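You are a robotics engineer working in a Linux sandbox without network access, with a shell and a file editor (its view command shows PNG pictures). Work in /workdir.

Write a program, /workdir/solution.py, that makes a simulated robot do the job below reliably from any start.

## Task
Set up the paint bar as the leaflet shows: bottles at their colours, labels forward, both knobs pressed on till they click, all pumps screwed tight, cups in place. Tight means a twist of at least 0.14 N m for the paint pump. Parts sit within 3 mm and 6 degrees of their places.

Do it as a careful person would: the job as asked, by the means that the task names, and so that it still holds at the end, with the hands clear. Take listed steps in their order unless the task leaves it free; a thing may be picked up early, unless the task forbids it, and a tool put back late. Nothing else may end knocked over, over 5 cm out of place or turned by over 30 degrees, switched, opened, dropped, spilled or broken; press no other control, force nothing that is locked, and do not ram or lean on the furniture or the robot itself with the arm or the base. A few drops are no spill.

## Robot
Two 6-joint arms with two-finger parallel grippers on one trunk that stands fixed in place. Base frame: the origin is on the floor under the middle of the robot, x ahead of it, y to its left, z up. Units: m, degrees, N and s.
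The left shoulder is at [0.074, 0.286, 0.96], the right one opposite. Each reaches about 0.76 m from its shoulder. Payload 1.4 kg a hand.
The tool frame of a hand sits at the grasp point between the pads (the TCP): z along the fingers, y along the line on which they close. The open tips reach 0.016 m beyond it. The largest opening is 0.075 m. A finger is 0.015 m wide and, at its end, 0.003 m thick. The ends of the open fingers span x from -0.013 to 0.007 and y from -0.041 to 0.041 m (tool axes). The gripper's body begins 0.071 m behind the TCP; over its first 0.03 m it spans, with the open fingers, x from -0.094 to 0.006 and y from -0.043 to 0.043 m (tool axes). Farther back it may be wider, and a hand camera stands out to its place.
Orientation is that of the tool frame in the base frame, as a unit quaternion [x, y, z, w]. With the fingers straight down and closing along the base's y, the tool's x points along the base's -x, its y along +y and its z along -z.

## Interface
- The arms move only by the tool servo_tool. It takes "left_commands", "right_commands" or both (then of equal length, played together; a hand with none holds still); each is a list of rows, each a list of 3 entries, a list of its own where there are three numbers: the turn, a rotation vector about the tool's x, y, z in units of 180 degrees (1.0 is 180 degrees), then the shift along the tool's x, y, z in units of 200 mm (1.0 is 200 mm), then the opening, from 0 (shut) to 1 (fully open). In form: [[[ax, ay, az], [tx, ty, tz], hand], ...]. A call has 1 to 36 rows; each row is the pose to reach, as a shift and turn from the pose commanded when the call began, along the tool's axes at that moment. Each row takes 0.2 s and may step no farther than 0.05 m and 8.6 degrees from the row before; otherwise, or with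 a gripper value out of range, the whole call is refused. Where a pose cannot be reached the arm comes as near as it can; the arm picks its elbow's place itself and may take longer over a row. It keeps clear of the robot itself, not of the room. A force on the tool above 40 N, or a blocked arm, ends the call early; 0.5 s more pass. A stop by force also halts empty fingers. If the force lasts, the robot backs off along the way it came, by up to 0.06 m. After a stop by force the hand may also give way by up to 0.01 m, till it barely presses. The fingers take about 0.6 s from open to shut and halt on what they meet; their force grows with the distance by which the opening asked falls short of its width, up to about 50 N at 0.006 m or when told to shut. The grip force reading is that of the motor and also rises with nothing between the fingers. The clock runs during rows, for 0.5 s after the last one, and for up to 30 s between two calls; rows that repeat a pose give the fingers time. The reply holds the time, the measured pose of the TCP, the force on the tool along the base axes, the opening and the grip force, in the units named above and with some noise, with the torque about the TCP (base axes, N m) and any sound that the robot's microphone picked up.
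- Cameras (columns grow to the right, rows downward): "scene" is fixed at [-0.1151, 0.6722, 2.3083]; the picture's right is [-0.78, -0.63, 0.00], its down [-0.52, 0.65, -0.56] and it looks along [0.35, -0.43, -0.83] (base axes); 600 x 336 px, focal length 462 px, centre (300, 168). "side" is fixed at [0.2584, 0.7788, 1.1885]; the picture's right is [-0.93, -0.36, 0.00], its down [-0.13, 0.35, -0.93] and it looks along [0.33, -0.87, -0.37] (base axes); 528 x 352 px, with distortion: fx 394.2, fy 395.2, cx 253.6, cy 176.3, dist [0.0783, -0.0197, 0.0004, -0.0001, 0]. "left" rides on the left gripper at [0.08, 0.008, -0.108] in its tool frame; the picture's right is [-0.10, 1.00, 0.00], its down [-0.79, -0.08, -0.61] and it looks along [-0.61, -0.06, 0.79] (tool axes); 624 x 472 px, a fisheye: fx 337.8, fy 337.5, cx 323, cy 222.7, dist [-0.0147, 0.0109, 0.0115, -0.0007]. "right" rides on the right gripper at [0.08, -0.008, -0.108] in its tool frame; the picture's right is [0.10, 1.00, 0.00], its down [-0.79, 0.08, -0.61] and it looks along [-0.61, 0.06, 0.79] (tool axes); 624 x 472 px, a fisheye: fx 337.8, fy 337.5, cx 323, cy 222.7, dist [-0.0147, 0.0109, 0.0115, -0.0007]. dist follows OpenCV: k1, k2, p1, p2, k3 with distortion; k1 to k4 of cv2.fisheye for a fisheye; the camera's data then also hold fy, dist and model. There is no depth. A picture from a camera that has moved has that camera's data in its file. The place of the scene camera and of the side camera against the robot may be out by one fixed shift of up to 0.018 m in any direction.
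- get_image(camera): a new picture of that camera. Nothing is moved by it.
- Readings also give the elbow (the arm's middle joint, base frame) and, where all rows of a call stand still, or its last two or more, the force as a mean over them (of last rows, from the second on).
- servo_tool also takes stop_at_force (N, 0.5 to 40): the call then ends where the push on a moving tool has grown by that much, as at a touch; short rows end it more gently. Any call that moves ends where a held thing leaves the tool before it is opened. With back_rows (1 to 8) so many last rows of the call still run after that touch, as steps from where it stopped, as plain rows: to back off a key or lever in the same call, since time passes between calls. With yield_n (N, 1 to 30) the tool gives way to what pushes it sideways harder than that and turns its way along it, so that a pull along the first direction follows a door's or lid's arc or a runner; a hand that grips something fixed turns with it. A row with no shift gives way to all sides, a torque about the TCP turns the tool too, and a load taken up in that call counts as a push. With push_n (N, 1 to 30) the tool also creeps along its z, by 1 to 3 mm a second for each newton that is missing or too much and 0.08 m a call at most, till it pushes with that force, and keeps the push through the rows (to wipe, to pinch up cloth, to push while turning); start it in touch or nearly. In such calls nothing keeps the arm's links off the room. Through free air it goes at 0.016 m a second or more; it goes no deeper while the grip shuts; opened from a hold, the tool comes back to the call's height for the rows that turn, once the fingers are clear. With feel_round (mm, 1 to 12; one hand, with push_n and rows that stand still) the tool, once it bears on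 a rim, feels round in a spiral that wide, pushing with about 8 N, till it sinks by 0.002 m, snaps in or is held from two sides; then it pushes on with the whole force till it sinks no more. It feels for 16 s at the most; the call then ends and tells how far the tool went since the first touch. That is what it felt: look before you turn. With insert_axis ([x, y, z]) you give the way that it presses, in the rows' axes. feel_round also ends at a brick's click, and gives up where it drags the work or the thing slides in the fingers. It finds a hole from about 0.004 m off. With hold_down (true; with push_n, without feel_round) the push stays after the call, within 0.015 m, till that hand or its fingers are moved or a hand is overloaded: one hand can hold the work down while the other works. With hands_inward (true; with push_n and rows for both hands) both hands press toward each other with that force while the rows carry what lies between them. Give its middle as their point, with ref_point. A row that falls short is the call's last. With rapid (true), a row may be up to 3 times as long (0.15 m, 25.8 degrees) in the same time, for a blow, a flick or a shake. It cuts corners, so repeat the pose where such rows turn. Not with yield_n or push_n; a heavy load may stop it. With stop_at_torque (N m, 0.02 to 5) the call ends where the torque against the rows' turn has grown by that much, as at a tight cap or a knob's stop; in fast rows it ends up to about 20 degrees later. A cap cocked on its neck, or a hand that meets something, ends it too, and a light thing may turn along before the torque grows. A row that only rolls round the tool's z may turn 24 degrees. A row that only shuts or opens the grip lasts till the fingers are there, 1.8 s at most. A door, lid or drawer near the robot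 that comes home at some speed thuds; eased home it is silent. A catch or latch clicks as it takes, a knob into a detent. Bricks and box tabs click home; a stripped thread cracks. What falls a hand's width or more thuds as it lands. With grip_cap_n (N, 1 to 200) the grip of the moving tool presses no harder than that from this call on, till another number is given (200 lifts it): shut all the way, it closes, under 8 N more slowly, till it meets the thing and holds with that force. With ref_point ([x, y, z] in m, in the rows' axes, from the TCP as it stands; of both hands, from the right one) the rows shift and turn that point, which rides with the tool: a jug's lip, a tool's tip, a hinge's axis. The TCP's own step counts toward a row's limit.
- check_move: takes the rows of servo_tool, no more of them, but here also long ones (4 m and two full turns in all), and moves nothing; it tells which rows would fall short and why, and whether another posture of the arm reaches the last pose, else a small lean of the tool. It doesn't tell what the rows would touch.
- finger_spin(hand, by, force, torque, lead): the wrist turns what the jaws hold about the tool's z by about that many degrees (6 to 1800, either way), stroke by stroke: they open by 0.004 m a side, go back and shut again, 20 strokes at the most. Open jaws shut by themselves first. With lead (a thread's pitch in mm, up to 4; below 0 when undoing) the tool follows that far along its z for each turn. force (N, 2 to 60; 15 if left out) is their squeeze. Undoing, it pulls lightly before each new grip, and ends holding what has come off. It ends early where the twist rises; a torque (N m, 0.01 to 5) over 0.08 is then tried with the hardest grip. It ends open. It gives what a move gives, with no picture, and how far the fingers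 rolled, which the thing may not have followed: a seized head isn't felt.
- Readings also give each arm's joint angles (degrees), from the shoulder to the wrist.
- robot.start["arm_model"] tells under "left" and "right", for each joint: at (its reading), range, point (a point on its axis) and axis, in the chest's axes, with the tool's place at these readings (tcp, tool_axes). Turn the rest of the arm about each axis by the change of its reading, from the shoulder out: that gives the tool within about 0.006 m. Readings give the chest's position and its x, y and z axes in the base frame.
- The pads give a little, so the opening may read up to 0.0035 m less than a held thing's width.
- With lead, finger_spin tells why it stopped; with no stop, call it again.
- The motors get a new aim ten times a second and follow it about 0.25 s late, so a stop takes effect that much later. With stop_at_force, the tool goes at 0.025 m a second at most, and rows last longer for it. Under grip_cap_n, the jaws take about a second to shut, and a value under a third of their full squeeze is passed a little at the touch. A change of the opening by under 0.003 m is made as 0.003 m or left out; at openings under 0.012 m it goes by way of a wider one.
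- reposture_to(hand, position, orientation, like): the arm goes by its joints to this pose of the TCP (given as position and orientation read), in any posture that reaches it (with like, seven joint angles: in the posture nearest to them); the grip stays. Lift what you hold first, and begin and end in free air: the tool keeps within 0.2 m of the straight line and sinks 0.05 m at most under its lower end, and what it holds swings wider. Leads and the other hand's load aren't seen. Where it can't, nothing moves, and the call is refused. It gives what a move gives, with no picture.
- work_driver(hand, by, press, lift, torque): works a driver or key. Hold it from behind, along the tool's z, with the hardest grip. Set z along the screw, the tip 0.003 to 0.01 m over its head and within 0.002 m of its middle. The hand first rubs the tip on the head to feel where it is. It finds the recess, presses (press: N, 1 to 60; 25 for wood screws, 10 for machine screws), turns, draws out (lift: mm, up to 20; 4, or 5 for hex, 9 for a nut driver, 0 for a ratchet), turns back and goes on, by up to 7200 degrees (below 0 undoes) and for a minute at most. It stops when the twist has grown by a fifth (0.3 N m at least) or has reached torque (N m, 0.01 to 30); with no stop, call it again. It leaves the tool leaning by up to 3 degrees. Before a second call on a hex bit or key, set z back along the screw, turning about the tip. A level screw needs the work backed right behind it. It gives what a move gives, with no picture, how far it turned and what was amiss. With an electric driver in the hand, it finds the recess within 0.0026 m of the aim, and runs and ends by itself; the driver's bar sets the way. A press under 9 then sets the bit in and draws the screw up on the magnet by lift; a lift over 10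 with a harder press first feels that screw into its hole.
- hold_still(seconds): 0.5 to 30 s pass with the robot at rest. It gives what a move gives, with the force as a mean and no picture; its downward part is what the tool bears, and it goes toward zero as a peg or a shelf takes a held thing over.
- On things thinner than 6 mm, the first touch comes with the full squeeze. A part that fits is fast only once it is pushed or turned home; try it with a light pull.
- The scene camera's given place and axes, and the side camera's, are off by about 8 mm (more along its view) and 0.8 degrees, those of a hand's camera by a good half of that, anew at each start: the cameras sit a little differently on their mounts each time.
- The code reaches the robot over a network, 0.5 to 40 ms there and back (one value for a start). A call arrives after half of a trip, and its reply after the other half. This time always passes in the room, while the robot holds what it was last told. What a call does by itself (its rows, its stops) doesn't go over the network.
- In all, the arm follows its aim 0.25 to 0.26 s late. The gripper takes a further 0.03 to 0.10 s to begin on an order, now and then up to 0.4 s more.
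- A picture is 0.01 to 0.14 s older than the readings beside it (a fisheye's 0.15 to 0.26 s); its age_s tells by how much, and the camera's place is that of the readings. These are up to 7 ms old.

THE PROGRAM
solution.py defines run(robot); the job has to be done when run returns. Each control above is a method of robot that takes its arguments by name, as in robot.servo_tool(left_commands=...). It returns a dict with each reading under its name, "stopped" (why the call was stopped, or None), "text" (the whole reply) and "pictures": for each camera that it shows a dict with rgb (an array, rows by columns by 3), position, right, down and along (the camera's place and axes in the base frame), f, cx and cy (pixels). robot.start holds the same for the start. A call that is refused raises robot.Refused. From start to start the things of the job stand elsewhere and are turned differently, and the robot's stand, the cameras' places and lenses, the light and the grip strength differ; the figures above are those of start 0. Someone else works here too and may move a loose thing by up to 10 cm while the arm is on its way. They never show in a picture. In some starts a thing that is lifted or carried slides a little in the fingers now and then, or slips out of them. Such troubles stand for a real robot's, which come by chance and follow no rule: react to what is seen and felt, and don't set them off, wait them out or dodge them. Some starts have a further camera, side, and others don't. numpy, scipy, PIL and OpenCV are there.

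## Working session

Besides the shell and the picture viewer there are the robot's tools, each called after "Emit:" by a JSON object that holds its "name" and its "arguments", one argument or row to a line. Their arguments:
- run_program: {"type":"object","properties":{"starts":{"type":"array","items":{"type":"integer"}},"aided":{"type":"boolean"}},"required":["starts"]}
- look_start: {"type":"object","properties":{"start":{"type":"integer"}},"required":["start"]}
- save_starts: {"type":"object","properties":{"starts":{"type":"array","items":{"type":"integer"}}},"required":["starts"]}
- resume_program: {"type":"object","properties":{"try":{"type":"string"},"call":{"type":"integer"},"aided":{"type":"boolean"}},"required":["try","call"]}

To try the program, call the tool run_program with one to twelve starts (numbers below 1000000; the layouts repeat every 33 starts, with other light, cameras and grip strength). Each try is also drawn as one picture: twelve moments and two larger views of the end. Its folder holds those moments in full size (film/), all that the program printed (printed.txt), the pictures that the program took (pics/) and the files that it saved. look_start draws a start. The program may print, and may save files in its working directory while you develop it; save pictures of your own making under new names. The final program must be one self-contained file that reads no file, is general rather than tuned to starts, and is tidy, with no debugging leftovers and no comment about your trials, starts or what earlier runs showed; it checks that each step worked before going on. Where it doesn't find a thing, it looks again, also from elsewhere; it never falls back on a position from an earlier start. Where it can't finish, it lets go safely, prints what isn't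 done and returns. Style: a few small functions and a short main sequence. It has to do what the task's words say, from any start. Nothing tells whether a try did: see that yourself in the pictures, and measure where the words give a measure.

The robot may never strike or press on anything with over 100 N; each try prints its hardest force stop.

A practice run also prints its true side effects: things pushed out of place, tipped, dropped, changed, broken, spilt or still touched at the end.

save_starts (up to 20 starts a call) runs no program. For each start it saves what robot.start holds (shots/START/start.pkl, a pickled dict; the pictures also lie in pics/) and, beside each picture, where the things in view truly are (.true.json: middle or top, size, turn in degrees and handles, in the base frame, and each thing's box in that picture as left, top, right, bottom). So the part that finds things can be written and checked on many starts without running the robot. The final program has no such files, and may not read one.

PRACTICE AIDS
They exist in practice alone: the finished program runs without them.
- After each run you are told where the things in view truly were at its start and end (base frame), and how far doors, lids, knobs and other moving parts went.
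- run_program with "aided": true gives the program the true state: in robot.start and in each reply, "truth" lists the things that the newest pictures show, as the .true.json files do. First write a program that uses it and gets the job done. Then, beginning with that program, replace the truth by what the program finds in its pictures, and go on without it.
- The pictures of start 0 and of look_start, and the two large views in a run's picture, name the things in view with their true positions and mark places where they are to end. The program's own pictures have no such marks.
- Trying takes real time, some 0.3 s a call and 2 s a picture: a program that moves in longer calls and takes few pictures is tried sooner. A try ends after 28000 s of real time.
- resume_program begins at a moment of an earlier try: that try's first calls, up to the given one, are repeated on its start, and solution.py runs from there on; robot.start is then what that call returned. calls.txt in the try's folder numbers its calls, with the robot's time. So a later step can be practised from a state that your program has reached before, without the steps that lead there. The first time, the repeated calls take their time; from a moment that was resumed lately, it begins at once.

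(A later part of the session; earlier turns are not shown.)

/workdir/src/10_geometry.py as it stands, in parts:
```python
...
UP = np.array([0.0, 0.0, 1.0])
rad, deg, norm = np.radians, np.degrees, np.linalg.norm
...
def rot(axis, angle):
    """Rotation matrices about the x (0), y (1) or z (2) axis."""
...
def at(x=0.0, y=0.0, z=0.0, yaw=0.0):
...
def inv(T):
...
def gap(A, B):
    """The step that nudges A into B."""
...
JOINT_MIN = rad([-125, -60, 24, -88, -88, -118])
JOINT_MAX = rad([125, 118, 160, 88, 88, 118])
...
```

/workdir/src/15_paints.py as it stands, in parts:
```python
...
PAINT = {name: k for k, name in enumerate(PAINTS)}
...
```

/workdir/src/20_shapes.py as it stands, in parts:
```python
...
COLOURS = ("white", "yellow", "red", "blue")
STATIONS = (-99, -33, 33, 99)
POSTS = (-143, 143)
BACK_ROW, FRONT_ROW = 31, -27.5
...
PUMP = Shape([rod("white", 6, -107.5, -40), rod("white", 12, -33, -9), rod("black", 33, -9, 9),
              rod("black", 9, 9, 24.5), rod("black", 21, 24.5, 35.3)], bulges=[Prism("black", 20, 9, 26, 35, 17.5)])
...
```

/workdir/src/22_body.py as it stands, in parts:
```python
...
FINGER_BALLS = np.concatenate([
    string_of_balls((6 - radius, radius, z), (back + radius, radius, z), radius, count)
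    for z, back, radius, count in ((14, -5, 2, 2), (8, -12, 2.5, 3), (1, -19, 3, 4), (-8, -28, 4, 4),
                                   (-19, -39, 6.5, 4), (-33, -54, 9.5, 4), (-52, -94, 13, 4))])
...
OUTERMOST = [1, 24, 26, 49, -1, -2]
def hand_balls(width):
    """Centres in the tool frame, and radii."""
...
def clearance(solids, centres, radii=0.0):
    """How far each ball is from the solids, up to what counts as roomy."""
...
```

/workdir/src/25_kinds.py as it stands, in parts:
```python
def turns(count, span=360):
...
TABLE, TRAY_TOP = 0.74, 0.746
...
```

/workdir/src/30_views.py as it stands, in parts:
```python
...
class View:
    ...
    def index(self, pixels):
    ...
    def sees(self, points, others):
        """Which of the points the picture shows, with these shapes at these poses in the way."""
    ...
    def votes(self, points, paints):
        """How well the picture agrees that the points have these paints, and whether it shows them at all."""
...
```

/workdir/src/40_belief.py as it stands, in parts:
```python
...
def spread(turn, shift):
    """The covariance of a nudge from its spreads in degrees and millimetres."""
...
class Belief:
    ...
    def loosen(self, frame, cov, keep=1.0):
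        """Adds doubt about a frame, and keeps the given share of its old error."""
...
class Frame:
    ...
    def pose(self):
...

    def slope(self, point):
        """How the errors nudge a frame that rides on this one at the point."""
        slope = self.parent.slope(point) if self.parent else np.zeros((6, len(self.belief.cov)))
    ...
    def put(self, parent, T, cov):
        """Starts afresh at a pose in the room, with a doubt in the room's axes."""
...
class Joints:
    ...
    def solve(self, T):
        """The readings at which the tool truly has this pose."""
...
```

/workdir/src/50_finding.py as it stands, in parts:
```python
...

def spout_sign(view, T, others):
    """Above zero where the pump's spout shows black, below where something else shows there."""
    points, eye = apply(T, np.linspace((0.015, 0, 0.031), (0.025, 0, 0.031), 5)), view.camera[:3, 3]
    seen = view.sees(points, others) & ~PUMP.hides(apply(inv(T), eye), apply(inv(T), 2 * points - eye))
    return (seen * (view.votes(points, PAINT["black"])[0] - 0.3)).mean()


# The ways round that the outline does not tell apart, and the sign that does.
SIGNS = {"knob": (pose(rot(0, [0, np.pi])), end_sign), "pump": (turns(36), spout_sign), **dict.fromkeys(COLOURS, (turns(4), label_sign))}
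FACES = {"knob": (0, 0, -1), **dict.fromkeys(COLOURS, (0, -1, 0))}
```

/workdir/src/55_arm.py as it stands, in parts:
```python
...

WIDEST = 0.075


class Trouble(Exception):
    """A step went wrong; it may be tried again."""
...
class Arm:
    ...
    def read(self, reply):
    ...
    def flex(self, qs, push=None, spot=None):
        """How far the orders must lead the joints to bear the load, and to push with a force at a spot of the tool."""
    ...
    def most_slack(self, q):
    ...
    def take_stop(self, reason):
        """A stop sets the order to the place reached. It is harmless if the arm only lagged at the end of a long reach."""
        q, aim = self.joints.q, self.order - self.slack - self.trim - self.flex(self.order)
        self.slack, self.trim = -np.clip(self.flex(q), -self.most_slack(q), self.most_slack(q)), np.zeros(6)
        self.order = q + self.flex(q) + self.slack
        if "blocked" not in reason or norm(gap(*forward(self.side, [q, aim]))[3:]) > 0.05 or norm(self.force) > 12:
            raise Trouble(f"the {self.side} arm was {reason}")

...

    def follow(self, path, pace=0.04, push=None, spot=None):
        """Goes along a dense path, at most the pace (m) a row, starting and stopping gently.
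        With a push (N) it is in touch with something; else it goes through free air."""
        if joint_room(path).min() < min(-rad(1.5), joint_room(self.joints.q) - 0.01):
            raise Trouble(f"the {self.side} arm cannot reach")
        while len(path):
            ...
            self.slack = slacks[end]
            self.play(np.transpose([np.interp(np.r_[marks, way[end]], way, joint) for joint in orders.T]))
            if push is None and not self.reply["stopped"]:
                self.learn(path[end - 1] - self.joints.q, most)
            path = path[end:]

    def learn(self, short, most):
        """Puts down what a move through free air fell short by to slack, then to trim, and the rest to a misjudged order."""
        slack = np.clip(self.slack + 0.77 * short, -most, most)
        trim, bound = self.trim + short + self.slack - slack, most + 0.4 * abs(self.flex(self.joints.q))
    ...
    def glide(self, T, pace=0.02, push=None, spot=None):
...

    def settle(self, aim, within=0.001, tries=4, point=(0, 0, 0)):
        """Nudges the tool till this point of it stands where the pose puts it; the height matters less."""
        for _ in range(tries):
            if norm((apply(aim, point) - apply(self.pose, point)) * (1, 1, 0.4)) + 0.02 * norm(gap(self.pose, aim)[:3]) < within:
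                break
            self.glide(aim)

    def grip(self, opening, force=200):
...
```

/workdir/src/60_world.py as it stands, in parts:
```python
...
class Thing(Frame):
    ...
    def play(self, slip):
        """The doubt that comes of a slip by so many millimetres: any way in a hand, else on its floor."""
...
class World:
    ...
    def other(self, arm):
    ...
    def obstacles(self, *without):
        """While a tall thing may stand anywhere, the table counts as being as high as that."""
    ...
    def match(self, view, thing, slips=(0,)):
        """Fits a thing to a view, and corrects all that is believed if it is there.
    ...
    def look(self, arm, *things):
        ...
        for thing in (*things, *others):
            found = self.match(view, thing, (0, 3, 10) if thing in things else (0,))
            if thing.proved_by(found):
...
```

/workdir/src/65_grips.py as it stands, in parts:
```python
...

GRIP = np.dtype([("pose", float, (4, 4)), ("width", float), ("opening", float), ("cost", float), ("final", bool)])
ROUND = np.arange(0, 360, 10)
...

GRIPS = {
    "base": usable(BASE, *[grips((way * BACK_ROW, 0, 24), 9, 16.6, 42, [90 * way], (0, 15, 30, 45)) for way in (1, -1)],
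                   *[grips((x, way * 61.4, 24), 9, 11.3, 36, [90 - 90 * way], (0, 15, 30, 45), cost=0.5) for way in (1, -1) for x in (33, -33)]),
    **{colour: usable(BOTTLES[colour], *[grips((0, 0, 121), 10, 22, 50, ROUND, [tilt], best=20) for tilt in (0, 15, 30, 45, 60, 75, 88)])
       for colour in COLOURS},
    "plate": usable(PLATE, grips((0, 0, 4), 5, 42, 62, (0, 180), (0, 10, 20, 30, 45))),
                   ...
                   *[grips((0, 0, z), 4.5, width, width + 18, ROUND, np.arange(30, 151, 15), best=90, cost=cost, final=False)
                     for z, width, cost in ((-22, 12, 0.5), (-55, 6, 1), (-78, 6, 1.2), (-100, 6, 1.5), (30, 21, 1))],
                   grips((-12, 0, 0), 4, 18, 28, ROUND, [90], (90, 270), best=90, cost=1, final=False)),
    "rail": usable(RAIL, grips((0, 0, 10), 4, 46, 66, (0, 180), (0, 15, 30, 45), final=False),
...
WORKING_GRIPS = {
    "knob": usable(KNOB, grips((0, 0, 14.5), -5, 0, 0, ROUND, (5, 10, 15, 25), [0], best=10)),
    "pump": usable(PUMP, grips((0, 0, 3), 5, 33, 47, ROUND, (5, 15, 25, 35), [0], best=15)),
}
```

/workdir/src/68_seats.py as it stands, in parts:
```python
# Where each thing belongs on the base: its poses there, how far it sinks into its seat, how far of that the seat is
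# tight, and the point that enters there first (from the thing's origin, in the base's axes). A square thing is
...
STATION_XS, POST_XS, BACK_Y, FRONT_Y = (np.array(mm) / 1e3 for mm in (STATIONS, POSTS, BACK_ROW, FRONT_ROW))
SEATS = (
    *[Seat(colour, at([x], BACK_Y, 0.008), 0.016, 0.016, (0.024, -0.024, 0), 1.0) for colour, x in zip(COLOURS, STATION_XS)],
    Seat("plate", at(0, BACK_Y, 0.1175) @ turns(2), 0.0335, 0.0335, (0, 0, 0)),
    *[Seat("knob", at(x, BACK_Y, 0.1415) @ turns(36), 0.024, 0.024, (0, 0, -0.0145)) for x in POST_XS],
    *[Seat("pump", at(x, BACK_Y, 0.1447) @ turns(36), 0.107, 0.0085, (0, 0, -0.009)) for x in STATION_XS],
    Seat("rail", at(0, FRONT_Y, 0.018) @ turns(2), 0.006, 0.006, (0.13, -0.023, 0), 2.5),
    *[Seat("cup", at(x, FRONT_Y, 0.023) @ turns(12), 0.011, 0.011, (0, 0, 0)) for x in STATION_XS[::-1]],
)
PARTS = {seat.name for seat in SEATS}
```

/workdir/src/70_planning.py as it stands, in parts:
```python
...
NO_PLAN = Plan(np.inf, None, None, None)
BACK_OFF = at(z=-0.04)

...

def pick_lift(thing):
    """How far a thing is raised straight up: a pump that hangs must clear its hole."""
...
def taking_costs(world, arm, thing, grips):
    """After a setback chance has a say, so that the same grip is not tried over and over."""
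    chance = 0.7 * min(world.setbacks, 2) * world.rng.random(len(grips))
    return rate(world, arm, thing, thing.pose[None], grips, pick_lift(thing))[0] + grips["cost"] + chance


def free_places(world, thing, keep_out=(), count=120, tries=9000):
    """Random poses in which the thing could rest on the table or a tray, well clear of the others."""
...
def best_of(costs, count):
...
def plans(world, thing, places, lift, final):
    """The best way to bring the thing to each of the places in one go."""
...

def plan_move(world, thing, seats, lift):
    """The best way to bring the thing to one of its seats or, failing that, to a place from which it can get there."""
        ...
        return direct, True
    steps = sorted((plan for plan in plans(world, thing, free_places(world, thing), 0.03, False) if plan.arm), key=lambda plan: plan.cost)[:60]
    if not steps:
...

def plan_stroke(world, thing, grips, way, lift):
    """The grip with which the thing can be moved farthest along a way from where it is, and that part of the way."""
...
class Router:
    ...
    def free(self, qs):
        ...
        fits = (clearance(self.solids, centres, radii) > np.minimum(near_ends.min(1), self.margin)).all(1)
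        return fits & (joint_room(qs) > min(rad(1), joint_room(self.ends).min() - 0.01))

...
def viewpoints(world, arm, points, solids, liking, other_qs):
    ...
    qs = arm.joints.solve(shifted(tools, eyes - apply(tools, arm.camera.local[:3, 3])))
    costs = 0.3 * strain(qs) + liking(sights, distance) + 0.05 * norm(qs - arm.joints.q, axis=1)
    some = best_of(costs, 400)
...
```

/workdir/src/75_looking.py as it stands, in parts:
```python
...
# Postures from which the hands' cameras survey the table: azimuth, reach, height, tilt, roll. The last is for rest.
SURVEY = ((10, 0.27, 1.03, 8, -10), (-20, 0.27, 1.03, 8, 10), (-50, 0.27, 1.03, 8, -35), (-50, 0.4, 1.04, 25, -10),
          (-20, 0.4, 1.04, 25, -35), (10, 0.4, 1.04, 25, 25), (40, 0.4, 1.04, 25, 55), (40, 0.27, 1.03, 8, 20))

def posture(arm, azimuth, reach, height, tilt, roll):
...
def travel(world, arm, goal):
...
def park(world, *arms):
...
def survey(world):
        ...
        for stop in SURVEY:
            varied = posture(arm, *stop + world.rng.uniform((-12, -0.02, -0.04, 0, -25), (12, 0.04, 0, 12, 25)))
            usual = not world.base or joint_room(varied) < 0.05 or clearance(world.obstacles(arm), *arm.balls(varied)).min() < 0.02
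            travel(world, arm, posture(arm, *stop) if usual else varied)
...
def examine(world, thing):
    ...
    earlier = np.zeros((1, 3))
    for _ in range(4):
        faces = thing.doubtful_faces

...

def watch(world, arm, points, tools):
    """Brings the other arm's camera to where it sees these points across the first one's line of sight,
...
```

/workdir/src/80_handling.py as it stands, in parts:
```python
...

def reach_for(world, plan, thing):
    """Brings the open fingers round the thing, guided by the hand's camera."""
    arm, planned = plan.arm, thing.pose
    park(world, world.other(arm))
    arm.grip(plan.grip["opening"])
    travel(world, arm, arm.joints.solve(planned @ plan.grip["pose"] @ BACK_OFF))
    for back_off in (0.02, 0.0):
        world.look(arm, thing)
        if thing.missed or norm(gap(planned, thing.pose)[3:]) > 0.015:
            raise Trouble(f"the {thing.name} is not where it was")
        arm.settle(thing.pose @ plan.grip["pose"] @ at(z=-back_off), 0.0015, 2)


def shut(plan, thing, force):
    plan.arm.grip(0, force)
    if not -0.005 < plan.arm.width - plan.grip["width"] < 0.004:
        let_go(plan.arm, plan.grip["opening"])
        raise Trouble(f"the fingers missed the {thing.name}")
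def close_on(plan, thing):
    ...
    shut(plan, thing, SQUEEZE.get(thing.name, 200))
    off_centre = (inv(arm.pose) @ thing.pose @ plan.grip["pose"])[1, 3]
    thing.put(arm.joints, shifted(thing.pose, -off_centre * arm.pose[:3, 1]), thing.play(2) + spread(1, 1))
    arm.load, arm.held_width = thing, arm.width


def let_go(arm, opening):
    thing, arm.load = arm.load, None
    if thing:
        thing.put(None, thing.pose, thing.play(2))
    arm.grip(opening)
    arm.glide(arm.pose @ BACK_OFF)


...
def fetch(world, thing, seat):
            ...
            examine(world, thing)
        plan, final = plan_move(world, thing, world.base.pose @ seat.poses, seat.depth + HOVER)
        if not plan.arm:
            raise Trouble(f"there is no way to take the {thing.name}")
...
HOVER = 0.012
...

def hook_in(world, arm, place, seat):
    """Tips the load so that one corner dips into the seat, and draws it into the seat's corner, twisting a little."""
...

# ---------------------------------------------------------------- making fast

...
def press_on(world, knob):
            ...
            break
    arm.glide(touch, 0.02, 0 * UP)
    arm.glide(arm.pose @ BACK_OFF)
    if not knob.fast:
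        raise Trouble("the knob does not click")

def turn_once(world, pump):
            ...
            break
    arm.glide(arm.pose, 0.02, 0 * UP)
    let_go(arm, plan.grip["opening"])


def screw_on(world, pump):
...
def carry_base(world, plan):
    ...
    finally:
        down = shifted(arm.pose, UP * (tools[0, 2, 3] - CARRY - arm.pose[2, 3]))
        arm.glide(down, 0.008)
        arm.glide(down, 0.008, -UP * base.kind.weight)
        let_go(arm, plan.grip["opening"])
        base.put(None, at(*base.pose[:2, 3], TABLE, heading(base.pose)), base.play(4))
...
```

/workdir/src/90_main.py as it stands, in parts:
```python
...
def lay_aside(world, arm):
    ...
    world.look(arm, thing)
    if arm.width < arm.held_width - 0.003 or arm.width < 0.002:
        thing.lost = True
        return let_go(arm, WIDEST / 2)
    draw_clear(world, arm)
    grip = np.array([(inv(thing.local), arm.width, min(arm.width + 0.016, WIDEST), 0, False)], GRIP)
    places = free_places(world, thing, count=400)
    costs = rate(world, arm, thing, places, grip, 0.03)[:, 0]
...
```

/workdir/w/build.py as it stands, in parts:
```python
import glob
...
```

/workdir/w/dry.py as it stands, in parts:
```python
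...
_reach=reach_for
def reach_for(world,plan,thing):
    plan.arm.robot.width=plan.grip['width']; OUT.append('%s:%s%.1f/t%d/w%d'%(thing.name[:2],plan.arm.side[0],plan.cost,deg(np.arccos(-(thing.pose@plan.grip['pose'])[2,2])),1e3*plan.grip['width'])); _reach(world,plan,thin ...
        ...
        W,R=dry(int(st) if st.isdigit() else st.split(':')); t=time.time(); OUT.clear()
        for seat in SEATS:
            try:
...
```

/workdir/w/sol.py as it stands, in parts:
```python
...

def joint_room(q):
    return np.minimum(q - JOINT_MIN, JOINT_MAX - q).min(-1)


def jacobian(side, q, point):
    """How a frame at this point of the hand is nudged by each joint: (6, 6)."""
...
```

```bash
cd /workdir; cp -r src w/src_016; cat > /tmp/ed.py <<'E'
def sub(f,*pairs):
    p=f'/workdir/src/{f}.py'; s=open(p).read()
    for a,b in zip(pairs[::2],pairs[1::2]):
        assert s.count(a)==1,(f,s.count(a),a); s=s.replace(a,b)
    open(p,'w').write(s)
def swap(f,start,end,new):
    p=f'/workdir/src/{f}.py'; s=open(p).read(); a=s.index(start); b=s.index(end,a+1) if end else len(s)
    open(p,'w').write(s[:a]+new+s[b:])
E
cp /tmp/ed.py w/ed.py; cd w; python - <<'E'
from ed import *
sub('10_geometry','''def joint_room(q):
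    return np.minimum(q - JOINT_MIN, JOINT_MAX - q).min(-1)


''','')
sub('40_belief','''    def slope(self, point):
        slope = self.stand.slope(point)''','''    def room(self, q):
        """How far the readings are from the joints' ends, which come sooner where a joint's zero is off."""
        shift = 1.5 * self.bias
        return np.minimum(q + np.minimum(shift, 0) - JOINT_MIN, JOINT_MAX - q - np.maximum(shift, 0)).min(-1)

    def slope(self, point):
        slope = self.stand.slope(point)''')
swap('50_finding','def spout_sign','# The ways round','''def spout_sign(view, T, others):
    """Above zero where the pump's spout shows black between lighter flanks, below where something else shows there."""
    line = apply(T, np.linspace((0.016, 0, 0.031), (0.025, 0, 0.031), 4))
    points = line + np.multiply.outer((0, 0.0095, -0.0095), unit(np.cross(view.camera[:3, 3] - line, T[:3, 0])))
    middle, *flanks = view.votes(points, PAINT["black"])[0]
    seen = view.sees(line, [(PUMP, T), *others])
    return (seen * (middle - 0.2 - 0.8 * np.minimum(middle, np.maximum(*flanks)))).mean()


''')
sub('55_arm','''        q, aim = self.joints.q, self.order - self.slack - self.trim - self.flex(self.order)
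        self.slack, self.trim = -np.clip(self.flex(q), -self.most_slack(q), self.most_slack(q)), np.zeros(6)
        self.order = q + self.flex(q) + self.slack
''','''        q, aim = self.joints.q, self.order - self.slack - self.trim - self.flex(self.order)
        sag = self.flex(q) * ("left the tool" not in reason)
        self.slack, self.trim = -np.clip(sag, -self.most_slack(q), self.most_slack(q)), np.zeros(6)
        self.order = q + sag + self.slack
''',
'''        if joint_room(path).min() < min(-rad(1.5), joint_room(self.joints.q) - 0.01):
''','''        if not self.reaches(path).all():
''',
'''    def follow(self, path,''','''    def reaches(self, qs):
        return self.joints.room(qs) > min(-rad(1.5), self.joints.room(self.joints.q) - 0.01)

    def follow(self, path,''',
'''            self.play(np.transpose([np.interp(np.r_[marks, way[end]], way, joint) for joint in orders.T]))
            if push is None and not self.reply["stopped"]:
                self.learn(path[end - 1] - self.joints.q, most)
            path = path[end:]

    def learn(self, short, most):
        """Puts down what a move through free air fell short by to slack, then to trim, and the rest to a misjudged order."""
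''','''            rows = np.transpose([np.interp(np.r_[0, marks, way[end]], way, joint) for joint in orders.T])
            self.play(rows[1:])
            if push is None and not self.reply["stopped"]:
                self.review(rows, path[end - 1])
            path = path[end:]

    def review(self, rows, aim):
        """After rows meant for free air: goes back along them if the arm has met something, else learns from them."""
        weight, q = self.load.kind.weight if self.load else 0.0, self.joints.q
        resisted = (norm(self.force + UP * weight) - weight / 2) * (norm(gap(*forward(self.side, [q, aim]))[3:]) > 0.004)
        if resisted > 7:
            self.play(rows[max(norm(rows - q, axis=1).argmin() - 2, 0):][::-1])
            raise Trouble(f"the {self.side} arm has met something")
        if resisted < 4.5:
            self.learn(aim - q, self.most_slack(q))

    def learn(self, short, most):
        """Puts down what a move fell short by to slack, then to trim, and the rest to a misjudged order."""
''',
'''    def settle(self, aim, within=0.001, tries=4, point=(0, 0, 0)):
        """Nudges the tool till this point of it stands where the pose puts it; the height matters less."""
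        for _ in range(tries):
            if norm((apply(aim, point) - apply(self.pose, point)) * (1, 1, 0.4)) + 0.02 * norm(gap(self.pose, aim)[:3]) < within:
                break
            self.glide(aim)
''','''    def back_off(self):
        """Draws the hand back along its fingers, as far as the joints allow."""
        path = self.line(self.pose @ BACK_OFF)
        self.follow(path[np.logical_and.accumulate(self.reaches(path))], 0.02)

    def miss(self, aim, point=(0, 0, 0)):
        """How far this point of the tool is from where the pose puts it; the height matters less."""
        return norm((apply(aim, point) - apply(self.pose, point)) * (1, 1, 0.55)) + 0.02 * norm(gap(self.pose, aim)[:3])

    def settle(self, aim, within, tries, point=(0, 0, 0)):
        for _ in range(tries):
            if self.miss(aim, point) > within:
                self.glide(aim)
''','WIDEST = 0.075\n','WIDEST = 0.075\nBACK_OFF = at(z=-0.04)\n')
swap('65_grips','GRIP = np.dtype','GRIPS = {','''GRIP = np.dtype([("pose", float, (4, 4)), ("width", float), ("opening", float), ("cost", float), ("final", bool), ("skew", float)])
ROUND = np.arange(0, 360, 10)


def grips(point, depth, width, opening, azimuths, tilts, rolls=(0, 180), best=0, cost=0.0, final=True, skews=(0,)):
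    """Grips in a thing's own axes (mm, degrees), with the finger tips this deep past the point.
    The point is turned by each azimuth. Those that are not final only serve to lay the thing elsewhere.
    Fingers that come skew swing the thing round as they shut."""
    azimuth, tilt, roll, skew = grid(azimuths, tilts, rolls, skews)
    found = np.zeros(len(tilt), GRIP)
    points = rot(2, rad(azimuth)) @ np.array(point) / 1e3
    found["pose"] = tool_pose(points, rad(azimuth), rad(tilt), rad(roll)) @ at(z=depth / 1e3 - 0.016)
    found["width"], found["opening"], found["final"], found["skew"] = width / 1e3, opening / 1e3, final, rad(skew)
    found["cost"] = cost + abs(tilt - best) / 60 + abs(skew) / 12
    return found


def as_taken(grips):
    """The grips as the fingers come to them."""
    taken = grips.copy()
    taken["pose"] = grips["pose"] @ at(yaw=grips["skew"])
    return taken


def usable(shape, *families):
    """The grips in which the hand, but for its finger tips, is clear of the thing, both shut and open."""
    found = np.concatenate(families)
    for version, key, room in ((np.copy, "width", 0.004), (as_taken, "opening", 0.0)):
        balls = hand_balls(found[key] + room)
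        free = clearance([(shape, np.eye(4))], apply(version(found)["pose"], balls[..., :3]), balls[..., 3])
        found = found[((free > np.clip(-0.1 * balls[..., 2] - 0.002, 0.0005, 0.01)) | (balls[..., 2] > 0.004)).all(1)]
    return found


''')
sub('65_grips','grips((0, 0, 121), 10, 22','grips((0, 0, 123.5), 10, 22',
'''                     for z, width, cost in ((-22, 12, 0.5), (-55, 6, 1), (-78, 6, 1.2), (-100, 6, 1.5), (30, 21, 1))],
''','''                     for z, width, cost in ((-22, 12, 0.5), (-55, 6, 1), (30, 21, 1))],
                   *[grips((0, 0, z), 4, 6, 20, ROUND, np.arange(30, 151, 10), best=90, cost=cost, final=False, skews=(-26, -13, 0, 13, 26))
                     for z, cost in ((-78, 1.2), (-100, 1.5))],
''',
'''    "pump": usable(PUMP, grips((0, 0, 3), 5, 33, 47,''','''    "pump": usable(Shape(PUMP.solids, bulges=[Prism(None, 20, 22, 26, 35, 17.5)]), grips((0, 0, 3), 5, 33, 47,''')
swap('70_planning','BACK_OFF = at','def pick_lift','''

def strain(arm, qs):
    """A cost for coming near the joints' ends, and for leaning far out."""
    room = arm.joints.room(qs)
    return np.where(room > rad(3), 0.12 / np.maximum(room, 0.01) + 2 * np.maximum(qs[..., 1] - rad(48), 0), np.inf)


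def tightness(arm, solids, qs, widths):
    """A cost for coming near the solids; the finger tips may come nearest. The narrowest ways are a last resort."""
    centres, radii = arm.balls(qs, widths)
    allowance = np.minimum(0.002 + 0.11 * norm(centres[..., :1, :] - centres, axis=-1), 0.018)
    allowance[..., len(FINGER_BALLS):2 * len(FINGER_BALLS)] = allowance[..., :len(FINGER_BALLS)]
    share = (clearance(solids, centres, radii) / allowance).min(-1)
    return np.where(share > 0.15, 1 / np.clip(share, 0.15, 2) + 5 * (share < 0.4), np.inf)


def rate(world, arm, thing, places, grips, lift, enough=150):
    """What it costs to take or put the thing at each place with each grip: (places, grips).
    The likeliest grips are rated first, till enough good ones are found."""
    tools, solids = places[:, None] @ grips["pose"], world.obstacles(thing, *world.arms)
    widths = np.stack([grips[key] for key in ("opening", "opening", "width", "width")], 1)

    def postures(pairs):
        T = tools[tuple(pairs.T)]
        return arm.joints.solve(np.stack([T, T @ BACK_OFF, shifted(T, UP * lift), shifted(T, UP * lift / 2)], 1))

    outermost = hand_balls(grips["opening"])[:, OUTERMOST]
    lowest = ((outermost[..., :3] * tools[..., None, 2, :3]).sum(-1) - outermost[..., 3]).min(-1) + tools[..., 2, 3]
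    pairs = np.argwhere((lowest > TABLE) & (arm.joints.room(arm.joints.solve(tools)) > 0))
    qs, (strains, rated) = postures(pairs), np.full((2, len(places), len(grips)), np.inf)
    strains[tuple(pairs.T)] = strain(arm, qs).max(-1) + np.where(abs(qs - qs[:, :1]).max((-1, -2)) < 1, 0, np.inf)
    pairs = np.stack(np.broadcast_arrays(np.arange(len(places)), np.argsort(strains + grips["cost"], 1).T), -1).reshape(-1, 2)
    pairs = pairs[np.isfinite(strains[tuple(pairs.T)])]
    for _ in range(20):
        part, pairs = np.split(pairs[(rated < 6).sum(1)[pairs[:, 0]] < max(enough / len(places), 4)], [300])
        if len(part):
            rated[tuple(part.T)] = strains[tuple(part.T)] + tightness(arm, solids, postures(part), widths[part[:, 1]]).max(-1)
    return rated


''')
sub('70_planning','thing.pose[None], grips, pick_lift(thing))','thing.pose[None], as_taken(grips), pick_lift(thing))',
'count=120, tries=9000','count=300, tries=12000',
'return fits & (joint_room(qs) > min(rad(1), joint_room(self.ends).min() - 0.01))','return fits & (self.arm.joints.room(qs) > min(rad(1), self.arm.joints.room(self.ends).min() - 0.01))',
'0.3 * strain(qs)','0.3 * strain(arm, qs)')
swap('70_planning','def plan_move','def plan_stroke','''def plan_move(world, thing, seats, lift, fair):
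    """The best way to bring the thing to one of its seats or, if that costs more than is fair, to a place from
    which it can get there. Tells also whether it is the former."""
    direct = min(plans(world, thing, seats, lift, True), key=lambda plan: plan.cost)
    steps = [plan for plan in plans(world, thing, free_places(world, thing), 0.03, False) if plan.arm] if direct.cost > fair else []
    if not steps:
        return direct, True
    onward, grips = np.full(len(steps), 20.0), GRIPS[thing.name][GRIPS[thing.name]["final"]]
    for arm in world.arms:
        putting = rate(world, arm, thing, seats[::1 + len(seats) // 12], grips, lift, 900).min(0) + grips["cost"]
        if len(some := best_of(putting, 240)) > 2:
            costs = rate(world, arm, thing, np.array([plan.place for plan in steps]), grips[some], 0.03) + putting[some]
            onward = np.minimum(onward, np.sort(costs, 1)[:, 2])
    totals = onward + [0.5 * plan.cost for plan in steps]
    return (direct, True) if direct.cost < totals.min() + 1 else (steps[totals.argmin()], False)


''')
sub('75_looking','((10, 0.27, 1.03, 8, -10), (-20, 0.27, 1.03, 8, 10), (-50, 0.27, 1.03, 8, -35),','((10, 0.27, 1.03, 14, -10), (-20, 0.27, 1.03, 14, 10), (-50, 0.27, 1.03, 14, -35),','(40, 0.27, 1.03, 8, 20))','(40, 0.27, 1.03, 14, 20))',
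'joint_room(varied)','arm.joints.room(varied)','(12, 0.04, 0, 12, 25)','(12, 0.04, 0, 9, 25)')
swap('75_looking','def watch',None,'''def watch(world, arm, points, tools, earlier):
    """Brings the other arm's camera to where it sees these points across the first one's line of sight and
    across the earlier ones, and leaves the first arm room for these poses."""
    watcher, eyes = world.other(arm), np.array([arm.camera.pose[:3, 3], *earlier])
    taken = unit((points.mean(0) - eyes) * (1, 1, 0.3))

    def liking(sights, distances):
        return 5 * distances + abs(sights @ taken.T) @ np.r_[0.8, np.full(len(earlier), 2)] + 3 * abs(sights[:, 2] + 0.7)

    watcher.grip(WIDEST)
    go_to_see(world, watcher, points, world.solids(watcher, arm.load, world.base), liking, arm.joints.solve(tools))
    return watcher.camera.pose[:3, 3]


''')
swap('68_seats','# Where each','SEATS = (','''# Where each thing belongs on the base: its poses there, and the mouths that it passes on its way in, the highest
# first. For each: how far over its place the thing is then, the point that enters first (from the thing's origin, in
# the base's axes), and the play. A square thing is hooked in by a corner, and drawn aside with a force (N).
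Seat = namedtuple("Seat", "name poses mouths draw", defaults=[0.0])
Mouth = namedtuple("Mouth", "rim foot play", defaults=[0.0015])
STATION_XS, POST_XS, BACK_Y, FRONT_Y = (np.array(mm) / 1e3 for mm in (STATIONS, POSTS, BACK_ROW, FRONT_ROW))
''')
swap('68_seats','SEATS = (','PARTS','''SEATS = (
    *[Seat(colour, at([x], BACK_Y, 0.008), [Mouth(0.016, (0.024, -0.024, 0))], 1.0) for colour, x in zip(COLOURS, STATION_XS)],
    Seat("plate", at(0, BACK_Y, 0.1175) @ turns(2), [Mouth(0.0335, (0, 0, 0))]),
    *[Seat("knob", at(x, BACK_Y, 0.1415) @ turns(36), [Mouth(0.024, (0, 0, -0.0145))]) for x in POST_XS],
    *[Seat("pump", at(x, BACK_Y, 0.1447) @ turns(36), [Mouth(0.107, (0, 0, -0.1075), 0.004), Mouth(0.0085, (0, 0, -0.009))]) for x in STATION_XS],
    Seat("rail", at(0, FRONT_Y, 0.018) @ turns(2), [Mouth(0.006, (0.13, -0.023, 0))], 2.5),
    *[Seat("cup", at(x, FRONT_Y, 0.023) @ turns(12), [Mouth(0.011, (0, 0, 0))]) for x in STATION_XS[::-1]],
)
''')
swap('80_handling','def reach_for','def shut','''def reach_for(world, plan, thing):
    """Brings the open fingers round the thing, guided by the hand's camera."""
    arm, planned, grip = plan.arm, thing.pose, as_taken(plan.grip)["pose"]
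    park(world, world.other(arm))
    arm.grip(plan.grip["opening"])
    travel(world, arm, arm.joints.solve(planned @ grip @ BACK_OFF))
    for back_off, tries in ((0.02, 2), (0.0, 6)):
        world.look(arm, *filter(None, (thing.parent, thing)))
        if thing.missed or norm(gap(planned, thing.pose)[3:]) > 0.015:
            raise Trouble(f"the {thing.name} is not where it was")
        arm.settle(thing.pose @ grip @ at(z=-back_off), 0.0016, tries)
    if arm.miss(thing.pose @ grip) > 0.0045:
        arm.back_off()
        raise Trouble(f"the fingers do not get round the {thing.name}")


''')
sub('80_handling','''    off_centre = (inv(arm.pose) @ thing.pose @ plan.grip["pose"])[1, 3]
    thing.put(arm.joints, shifted(thing.pose, -off_centre * arm.pose[:3, 1]), thing.play(2) + spread(1, 1))
    arm.load, arm.held_width = thing, arm.width
''','''    held = at(yaw=plan.grip["skew"]) @ inv(arm.pose) @ thing.pose
    centred = at(y=-(held @ plan.grip["pose"])[1, 3]) @ held
    thing.put(arm.joints, arm.pose @ centred, thing.play(2 + 8 * abs(plan.grip["skew"])) + spread(1, 1))
    arm.load = thing
''','''    arm.grip(opening)
    arm.glide(arm.pose @ BACK_OFF)
''','''    arm.grip(opening)
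    arm.back_off()
''','''    for _ in range(4):
        if len(thing.doubtful''','''    for fair in (7, 8, 10, 14, 30):
        if len(thing.doubtful''','seat.depth + HOVER)\n        if not plan.arm','seat.mouths[0].rim + HOVER, fair)\n        if not plan.arm',
'''    arm.glide(touch, 0.02, 0 * UP)
    arm.glide(arm.pose @ BACK_OFF)
''','''    arm.glide(touch, 0.02, 0 * UP)
    arm.back_off()
    world.belief.loosen(world.base, world.base.play(1.5))
''','''    arm.glide(arm.pose, 0.02, 0 * UP)
    let_go(arm, plan.grip["opening"])
''','''    arm.glide(arm.pose, 0.02, 0 * UP)
    let_go(arm, plan.grip["opening"])
    world.belief.loosen(world.base, world.base.play(1))
''','''    if arm.width < arm.held_width - 0.003 or arm.width < 0.002:
        thing.lost = True
        return let_go(arm, WIDEST / 2)
''','''    if arm.width < 0.002:
        thing.lost = True
        return let_go(arm, WIDEST / 2)
''','WIDEST), 0, False)], GRIP)','WIDEST), 0, False, 0)], GRIP)','free_places(world, thing, count=400)','free_places(world, thing)',
'''    let_go(arm, opening)
    world.look(arm, thing)
''','''    let_go(arm, opening)
    thing.signs /= max(thing.signs.max(), 1)
    world.look(arm, thing)
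''','''        down = shifted(arm.pose, UP * (tools[0, 2, 3] - CARRY - arm.pose[2, 3]))
        arm.glide(down, 0.008)
        arm.glide(down, 0.008, -UP * base.kind.weight)
''','''        if arm.width > 0.002:
            down = shifted(arm.pose, UP * (tools[0, 2, 3] - CARRY - arm.pose[2, 3]))
            arm.glide(down, 0.008, 0 * UP)
            arm.glide(down, 0.008, -UP * base.kind.weight)
''')
swap('80_handling','def hook_in','# ---------------------------------------------------------------- making','''def hook_in(world, arm, place, mouth, draw):
    """Tips the load so that one corner dips into the seat, and draws it into the seat's corner, twisting a little."""
    corner, way = place[:3, 3] + mouth.foot, np.sign(mouth.foot[:2])
    spot, push = apply(arm.load.local @ inv(place), corner), world.base.pose[:3, :3] @ (*way * draw, -1)

    def tipped(twist):
        turn = Rotation.from_rotvec([-0.002 / mouth.foot[1], 0.002 / mouth.foot[0], twist * 0.0008 / mouth.foot[0]])
        return at(*corner) @ pose(turn.as_matrix()) @ at(*-corner) @ place

    arm.settle(over(world, arm, tipped(0), mouth.rim + 0.003, -0.0025 * way), 0.0013, 3, spot)
    arm.glide(over(world, arm, tipped(0), mouth.rim - 0.005, -0.0025 * way), 0.004, -UP, spot)
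    for twist in (0, 1, -1, 2, -2):
        arm.glide(over(world, arm, tipped(twist), max(mouth.rim - 0.007, 0)), 0.004, push, spot)
        note('hook', twist, 1e3 * (apply(inv(world.base.pose) @ arm.pose, spot) - corner))
        if sunk(world, arm, spot, corner[2] + mouth.rim) > min(0.0065, mouth.rim / 2):
            arm.glide(over(world, arm, place, 0), 0.004, push - UP * arm.load.kind.weight, spot)
            return True
    return False


# Where to try beside the spot at which a mouth is seen, in units of its play.
PECKS = np.array([(0, 0)] + [ring * rot(2, angle)[:2, 0] for ring in (1, 2) for angle in rad([0, 180, 90, 270]) + rad(45) * ring])


def peck_in(world, arm, place, mouth):
    """Dips the load's foot into the mouth; where it lands on the rim, it tries beside."""
    spot = apply(arm.load.local, mouth.foot)
    for beside in mouth.play * PECKS:
        arm.settle(over(world, arm, place, mouth.rim + 0.003, beside), mouth.play / 2, 4, spot)
        arm.glide(over(world, arm, place, mouth.rim - 0.007, beside), 0.004, -0.5 * UP, spot)
        depth = sunk(world, arm, spot, apply(place, mouth.foot)[2] + mouth.rim)
        note('peck', 1e3 * beside, 'sunk %.1f' % (1e3 * depth))
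        if depth > 0.004:
            return True
        arm.glide(over(world, arm, place, mouth.rim + 0.004, beside))
    return False


def lower_in(world, arm, place, seat):
    """Lowers the load into its seat. Tells whether it is seen to sit there."""
    thing = arm.load
    for mouth in seat.mouths:
        if mouth is not seat.mouths[0]:
            arm.glide(over(world, arm, place, mouth.rim + 0.007), 0.01)
        line_up(world, arm, place, mouth.rim + 0.007)
        if not (hook_in(world, arm, place, mouth, seat.draw) if seat.draw else peck_in(world, arm, place, mouth)):
            return False
    arm.glide(over(world, arm, place, 0), 0.006, -UP * (thing.kind.weight + 1))
    for eye in (arm, world.other(arm)):
        world.look(eye, world.base, thing)
    note('sits', '%.1f' % (1e3 * height_over(world, thing, place)), true_of(world, thing))
    return sits(world, thing, place)


def insert(world, plan, seat):
    """Brings the load over its seat and puts it in, under the other hand's eye."""
    arm, place, thing, clear, eyes = plan.arm, plan.place, plan.arm.load, seat.mouths[0].rim + HOVER, []
    travel(world, arm, arm.joints.solve(over(world, arm, place, clear)))
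    for _ in range(3):
        low, points = over(world, arm, place, 0), apply(thing.pose, thing.shape.skin)
        eyes.append(watch(world, arm, points[points[:, 2] < points[:, 2].min() + 0.055], np.array([low, low @ BACK_OFF]), eyes))
        if lower_in(world, arm, place, seat):
            let_go(arm, plan.grip["opening"])
            world.look(world.other(arm), world.base, thing)
            note('sits', '%.1f' % (1e3 * height_over(world, thing, place)))
            if not sits(world, thing, place):
                break
            return thing.put(world.base, world.base.pose @ place, spread((0.3, 0.3, 1), 0.6))
        arm.glide(over(world, arm, place, clear))
    raise Trouble(f"the {thing.name} does not sit in its seat")


''')
sub('60_world','''            found = self.match(view, thing, (0, 3, 10) if thing in things else (0,))''','''            found = self.match(view, thing, (0,) if thing not in things else (0, 2) if thing.parent is self.base else (0, 3, 10))''')
E
grep -n "joint_room\|seat.depth\|seat.rim\|seat.foot\|held_width" ../src/*.py; sed -i 's/^for seat in SEATS/for seat in SEATS/' dry.py; time python -c "
from vis import *
print({k:len(v) for k,v in GRIPS.items()},{k:len(v) for k,v in WORKING_GRIPS.items()})
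class A: side='left'
for s in SURVEY: print(deg(posture(A,*s)))"; timeout 550 python dry.py 16:17:survey 16:4:survey
```

```text
../src/80_handling.py:35:    arm.load, arm.held_width = thing, arm.width
../src/80_handling.py:77:        plan, final = plan_move(world, thing, world.base.pose @ seat.poses, seat.depth + HOVER)
../src/80_handling.py:133:    corner, way = place[:3, 3] + seat.foot, np.sign(seat.foot[:2])
../src/80_handling.py:137:        turn = Rotation.from_rotvec([-0.002 / seat.foot[1], 0.002 / seat.foot[0], twist * 0.0008 / seat.foot[0]])
../src/80_handling.py:140:    arm.settle(over(world, arm, tipped(0), seat.rim + 0.003, -0.0025 * way), 0.0012, 3, spot)
../src/80_handling.py:141:    arm.glide(over(world, arm, tipped(0), seat.rim - 0.005, -0.0025 * way), 0.004, -UP, spot)
../src/80_handling.py:143:        arm.glide(over(world, arm, tipped(twist), max(seat.rim - 0.007, 0)), 0.004, push, spot)
../src/80_handling.py:145:        if sunk(world, arm, spot, corner[2] + seat.rim) > min(0.0065, seat.rim / 2):
../src/80_handling.py:157:    spot = apply(arm.load.local, seat.foot)
../src/80_handling.py:159:        arm.settle(over(world, arm, place, seat.rim + 0.003, beside), 0.0007, 4, spot)
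../src/80_handling.py:160:        arm.glide(over(world, arm, place, seat.rim - 0.007, beside), 0.004, -0.5 * UP, spot)
../src/80_handling.py:161:        depth = sunk(world, arm, spot, apply(place, seat.foot)[2] + seat.rim)
../src/80_handling.py:165:        arm.glide(over(world, arm, place, seat.rim + 0.004, beside))
../src/80_handling.py:172:    line_up(world, arm, place, seat.depth + 0.006)
../src/80_handling.py:173:    if seat.rim < seat.depth:
../src/80_handling.py:174:        arm.glide(over(world, arm, place, seat.rim + 0.008), 0.01)
../src/80_handling.py:175:        line_up(world, arm, place, seat.rim + 0.008)
../src/80_handling.py:188:    travel(world, arm, arm.joints.solve(over(world, arm, place, seat.depth + HOVER)))
../src/80_handling.py:199:        arm.glide(over(world, arm, place, seat.depth + 0.006))
../src/90_main.py:15:    if arm.width < arm.held_width - 0.003 or arm.width < 0.002:
{'base': 20, 'white': 412, 'yellow': 412, 'red': 412, 'blue': 412, 'plate': 16, 'knob': 1512, 'pump': 9430, 'rail': 64, 'cup': 288} {'knob': 144, 'pump': 38}
[11.61 -2.86 95.21 73.65  0.39 -8.44]
[-21.61  -2.86  95.21  73.65  -0.39   8.44]
[-44.55  -4.2   96.87  73.39   1.32 -29.71]
[-48.81  16.16  73.26  65.58   0.5   -8.92]
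[-16.02  14.6   75.99  64.47   1.68 -31.39]
[ 7.09 15.42 74.56 65.05 -1.23 22.36]
[34.16 12.3  79.91 62.9  -2.46 49.71]
[36.81 -3.22 95.67 73.58 -0.77 16.9 ]Traceback (most recent call last):
  File "<stdin>", line 242, in <module>
  File "/workdir/w/ed.py", line 4, in sub
    assert s.count(a)==1,(f,s.count(a),a); s=s.replace(a,b)
           ^^^^^^^^^^^^^
AssertionError: ('80_handling', 0, '    if arm.width < arm.held_width - 0.003 or arm.width < 0.002:\n        thing.lost = True\n        return let_go(arm, WIDEST / 2)\n')

real	0m1.285s
user	0m1.069s
sys	0m0.187s
Traceback (most recent call last):
  File "/workdir/w/dry.py", line 43, in <module>
    if not is_done(W,seat): install(W,seat)
                            ~~~~~~~^^^^^^^^
  File "<string>", line 2033, in install
  File "<string>", line 1707, in fetch
AttributeError: 'Seat' object has no attribute 'depth'
```

```bash
cd /workdir/w; python - <<'E'
from ed import *
sub('80_handling','''    off_centre = (inv(arm.pose) @ thing.pose @ plan.grip["pose"])[1, 3]
    thing.put(arm.joints, shifted(thing.pose, -off_centre * arm.pose[:3, 1]), thing.play(2) + spread(1, 1))
    arm.load, arm.held_width = thing, arm.width
''','''    held = at(yaw=plan.grip["skew"]) @ inv(arm.pose) @ thing.pose
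    centred = at(y=-(held @ plan.grip["pose"])[1, 3]) @ held
    thing.put(arm.joints, arm.pose @ centred, thing.play(2 + 8 * abs(plan.grip["skew"])) + spread(1, 1))
    arm.load = thing
''','''    arm.grip(opening)
    arm.glide(arm.pose @ BACK_OFF)
''','''    arm.grip(opening)
    arm.back_off()
''','''    for _ in range(4):
        if len(thing.doubtful''','''    for fair in (7, 8, 10, 14, 30):
        if len(thing.doubtful''','seat.depth + HOVER)\n        if not plan.arm','seat.mouths[0].rim + HOVER, fair)\n        if not plan.arm',
'''    arm.glide(touch, 0.02, 0 * UP)
    arm.glide(arm.pose @ BACK_OFF)
''','''    arm.glide(touch, 0.02, 0 * UP)
    arm.back_off()
    world.belief.loosen(world.base, world.base.play(1.5))
''','''    arm.glide(arm.pose, 0.02, 0 * UP)
    let_go(arm, plan.grip["opening"])
''','''    arm.glide(arm.pose, 0.02, 0 * UP)
    let_go(arm, plan.grip["opening"])
    world.belief.loosen(world.base, world.base.play(1))
''',
'''    let_go(arm, opening)
    world.look(arm, thing)
''','''    let_go(arm, opening)
    thing.signs /= max(thing.signs.max(), 1)
    world.look(arm, thing)
''','''        down = shifted(arm.pose, UP * (tools[0, 2, 3] - CARRY - arm.pose[2, 3]))
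        arm.glide(down, 0.008)
        arm.glide(down, 0.008, -UP * base.kind.weight)
''','''        if arm.width > 0.002:
            down = shifted(arm.pose, UP * (tools[0, 2, 3] - CARRY - arm.pose[2, 3]))
            arm.glide(down, 0.008, 0 * UP)
            arm.glide(down, 0.008, -UP * base.kind.weight)
''')
sub('90_main','''    if arm.width < arm.held_width - 0.003 or arm.width < 0.002:
''','''    if arm.width < 0.002:
''','WIDEST), 0, False)], GRIP)','WIDEST), 0, False, 0)], GRIP)','free_places(world, thing, count=400)','free_places(world, thing)')
swap('80_handling','def hook_in','# ---------------------------------------------------------------- making','''def hook_in(world, arm, place, mouth, draw):
    """Tips the load so that one corner dips into the seat, and draws it into the seat's corner, twisting a little."""
    corner, way = place[:3, 3] + mouth.foot, np.sign(mouth.foot[:2])
    spot, push = apply(arm.load.local @ inv(place), corner), world.base.pose[:3, :3] @ (*way * draw, -1)

    def tipped(twist):
        turn = Rotation.from_rotvec([-0.002 / mouth.foot[1], 0.002 / mouth.foot[0], twist * 0.0008 / mouth.foot[0]])
        return at(*corner) @ pose(turn.as_matrix()) @ at(*-corner) @ place

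    arm.settle(over(world, arm, tipped(0), mouth.rim + 0.003, -0.0025 * way), 0.0013, 3, spot)
    arm.glide(over(world, arm, tipped(0), mouth.rim - 0.005, -0.0025 * way), 0.004, -UP, spot)
    for twist in (0, 1, -1, 2, -2):
        arm.glide(over(world, arm, tipped(twist), max(mouth.rim - 0.007, 0)), 0.004, push, spot)
        note('hook', twist, 1e3 * (apply(inv(world.base.pose) @ arm.pose, spot) - corner))
        if sunk(world, arm, spot, corner[2] + mouth.rim) > min(0.0065, mouth.rim / 2):
            arm.glide(over(world, arm, place, 0), 0.004, push - UP * arm.load.kind.weight, spot)
            return True
    return False


# Where to try beside the spot at which a mouth is seen, in units of its play.
PECKS = np.array([(0, 0)] + [ring * rot(2, angle)[:2, 0] for ring in (1, 2) for angle in rad([0, 180, 90, 270]) + rad(45) * ring])


def peck_in(world, arm, place, mouth):
    """Dips the load's foot into the mouth; where it lands on the rim, it tries beside."""
    spot = apply(arm.load.local, mouth.foot)
    for beside in mouth.play * PECKS:
        arm.settle(over(world, arm, place, mouth.rim + 0.003, beside), mouth.play / 2, 4, spot)
        arm.glide(over(world, arm, place, mouth.rim - 0.007, beside), 0.004, -0.5 * UP, spot)
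        depth = sunk(world, arm, spot, apply(place, mouth.foot)[2] + mouth.rim)
        note('peck', 1e3 * beside, 'sunk %.1f' % (1e3 * depth))
        if depth > 0.004:
            return True
        arm.glide(over(world, arm, place, mouth.rim + 0.004, beside))
    return False


def lower_in(world, arm, place, seat):
    """Lowers the load into its seat. Tells whether it is seen to sit there."""
    thing = arm.load
    for mouth in seat.mouths:
        if mouth is not seat.mouths[0]:
            arm.glide(over(world, arm, place, mouth.rim + 0.007), 0.01)
        line_up(world, arm, place, mouth.rim + 0.007)
        if not (hook_in(world, arm, place, mouth, seat.draw) if seat.draw else peck_in(world, arm, place, mouth)):
            return False
    arm.glide(over(world, arm, place, 0), 0.006, -UP * (thing.kind.weight + 1))
    for eye in (arm, world.other(arm)):
        world.look(eye, world.base, thing)
    note('sits', '%.1f' % (1e3 * height_over(world, thing, place)), true_of(world, thing))
    return sits(world, thing, place)


def insert(world, plan, seat):
    """Brings the load over its seat and puts it in, under the other hand's eye."""
    arm, place, thing, clear, eyes = plan.arm, plan.place, plan.arm.load, seat.mouths[0].rim + HOVER, []
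    travel(world, arm, arm.joints.solve(over(world, arm, place, clear)))
    for _ in range(3):
        low, points = over(world, arm, place, 0), apply(thing.pose, thing.shape.skin)
        eyes.append(watch(world, arm, points[points[:, 2] < points[:, 2].min() + 0.055], np.array([low, low @ BACK_OFF]), eyes))
        if lower_in(world, arm, place, seat):
            let_go(arm, plan.grip["opening"])
            world.look(world.other(arm), world.base, thing)
            note('sits', '%.1f' % (1e3 * height_over(world, thing, place)))
            if not sits(world, thing, place):
                break
            return thing.put(world.base, world.base.pose @ place, spread((0.3, 0.3, 1), 0.6))
        arm.glide(over(world, arm, place, clear))
    raise Trouble(f"the {thing.name} does not sit in its seat")


''')
sub('60_world','''            found = self.match(view, thing, (0, 3, 10) if thing in things else (0,))''','''            found = self.match(view, thing, (0,) if thing not in things else (0, 2) if thing.parent is self.base else (0, 3, 10))''')
E
timeout 280 python dry.py 16:17:survey > /tmp/o1 2>&1 & timeout 280 python dry.py 16:4:survey; wait; cat /tmp/o1
```

```text
16:4:survey ba:l1.3/t29/w16 wh:l1.7/t44/w22 ye:l1.4/t30/w22 re:l2.3/t60/w22 re:l1.4/t30/w22 bl:l1.5/t29/w22 pl:r2.2/t19/w42 kn:l2.8/t43/w18 kn:l0.8/t15/w0 kn:r3.7/t3/w29 kn:r2.7/t19/w29 kn:r4.3/t15/w18 kn:r0.8/t15/w0 pu:r4.3/t18/w21 THE RIGHT ARM FINDS NO FREE WAY pu:r4.8/t26/w6 pu:l3.3/t50/w33 (r100) (l130) (r40) (l130) (r50) THERE IS NO WAY TO TURN THE PUMP pu:r3.2/t41/w12 pu:r3.2/t10/w33 (r120) (r150) (l110) (l150) (r130) (r150) pu:r6.9/t55/w6 pu:r6.0/t8/w33 (r220) (r180) (r180) (r180) ra:l3.7/t45/w32 cu:l2.1/t30/w38 THE LEFT ARM FINDS NO FREE WAY cu:l2.3/t46/w38 cu:l2.2/t29/w38 cu:l2.4/t14/w38 | sim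 1309 s, 670 calls, cpu 46
16:17:survey ba:r1.3/t29/w16 wh:l1.7/t45/w22 ye:l1.4/t30/w22 re:l2.1/t60/w22 bl:l1.7/t45/w22 pl:r1.7/t19/w42 kn:r1.8/t47/w18 kn:l0.8/t15/w0 kn:r6.3/t18/w18 kn:r2.8/t0/w29 kn:r11.6/t17/w18 kn:r0.8/t15/w0 pu:r1.9/t40/w33 (l140) (l190) (l160) (l190) (l170) pu:r1.9/t39/w33 (l120) (l160) (r120) (r140) (l130) (l160) pu:r3.0/t30/w33 (r170) (r180) (r180) (r170) NO PUMP IS TO BE SEEN ra:l2.9/t44/w32 cu:l2.1/t45/w38 cu:l2.1/t45/w38 cu:l2.5/t45/w38 cu:l2.4/t15/w38 | sim 1190 s, 616 calls, cpu 19
```

```bash
cd /workdir/w; cat > t47.py <<'E'
from dry import *
import dry
W,R=dry.dry(['16','17','survey'])
for seat in SEATS[:6]: install(W,seat)
seat=SEATS[6]; th=handiest(W,'knob'); seats=W.base.pose@seat.poses; G=GRIPS['knob'][GRIPS['knob']['final']]
print('knob',th.pose[:3,3],th.pose[:3,2],'seat',seats[0][:3,3])
tilt=deg(np.arccos(-G['pose'][:,2,2])).round()
for a in W.arms:
    p=rate(W,a,th,seats[::4],G,0.036,900).min(0); p2=rate(W,a,th,seats[::4],G,0.036,np.inf).min(0)
    print(a.side,[(int(t),round(p[tilt==t].min(),1),round(p2[tilt==t].min(),1)) for t in np.unique(tilt)])
    t=taking_costs(W,a,th,G); print('  take',[(int(x),round(t[tilt==x].min(),1)) for x in np.unique(tilt)])
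E
python t47.py | sed 's/np.float64//g'
```

```text
knob [ 0.48 -0.34  0.76] [-0.25 -0.97  0.05] seat [ 0.43 -0.17  0.88]
left [(0, (inf), (inf)), (15, (inf), (inf)), (30, (inf), (inf)), (45, (0.7), (0.7)), (60, (0.7), (0.7)), (75, (0.7), (0.7)), (90, (2.9), (2.9)), (105, (inf), (inf)), (120, (inf), (inf)), (135, (inf), (inf))]
  take [(0, (inf)), (15, (inf)), (30, (inf)), (45, (inf)), (60, (inf)), (75, (inf)), (90, (inf)), (105, (inf)), (120, (inf)), (135, (inf))]
right [(0, (inf), (0.9)), (15, (0.7), (0.7)), (30, (0.6), (0.6)), (45, (0.7), (0.7)), (60, (0.7), (0.7)), (75, (1.0), (1.0)), (90, (inf), (inf)), (105, (inf), (inf)), (120, (inf), (inf)), (135, (inf), (inf))]
  take [(0, (inf)), (15, (inf)), (30, (inf)), (45, (inf)), (60, (inf)), (75, (inf)), (90, (12.1)), (105, (4.0)), (120, (5.7)), (135, (inf))]
```

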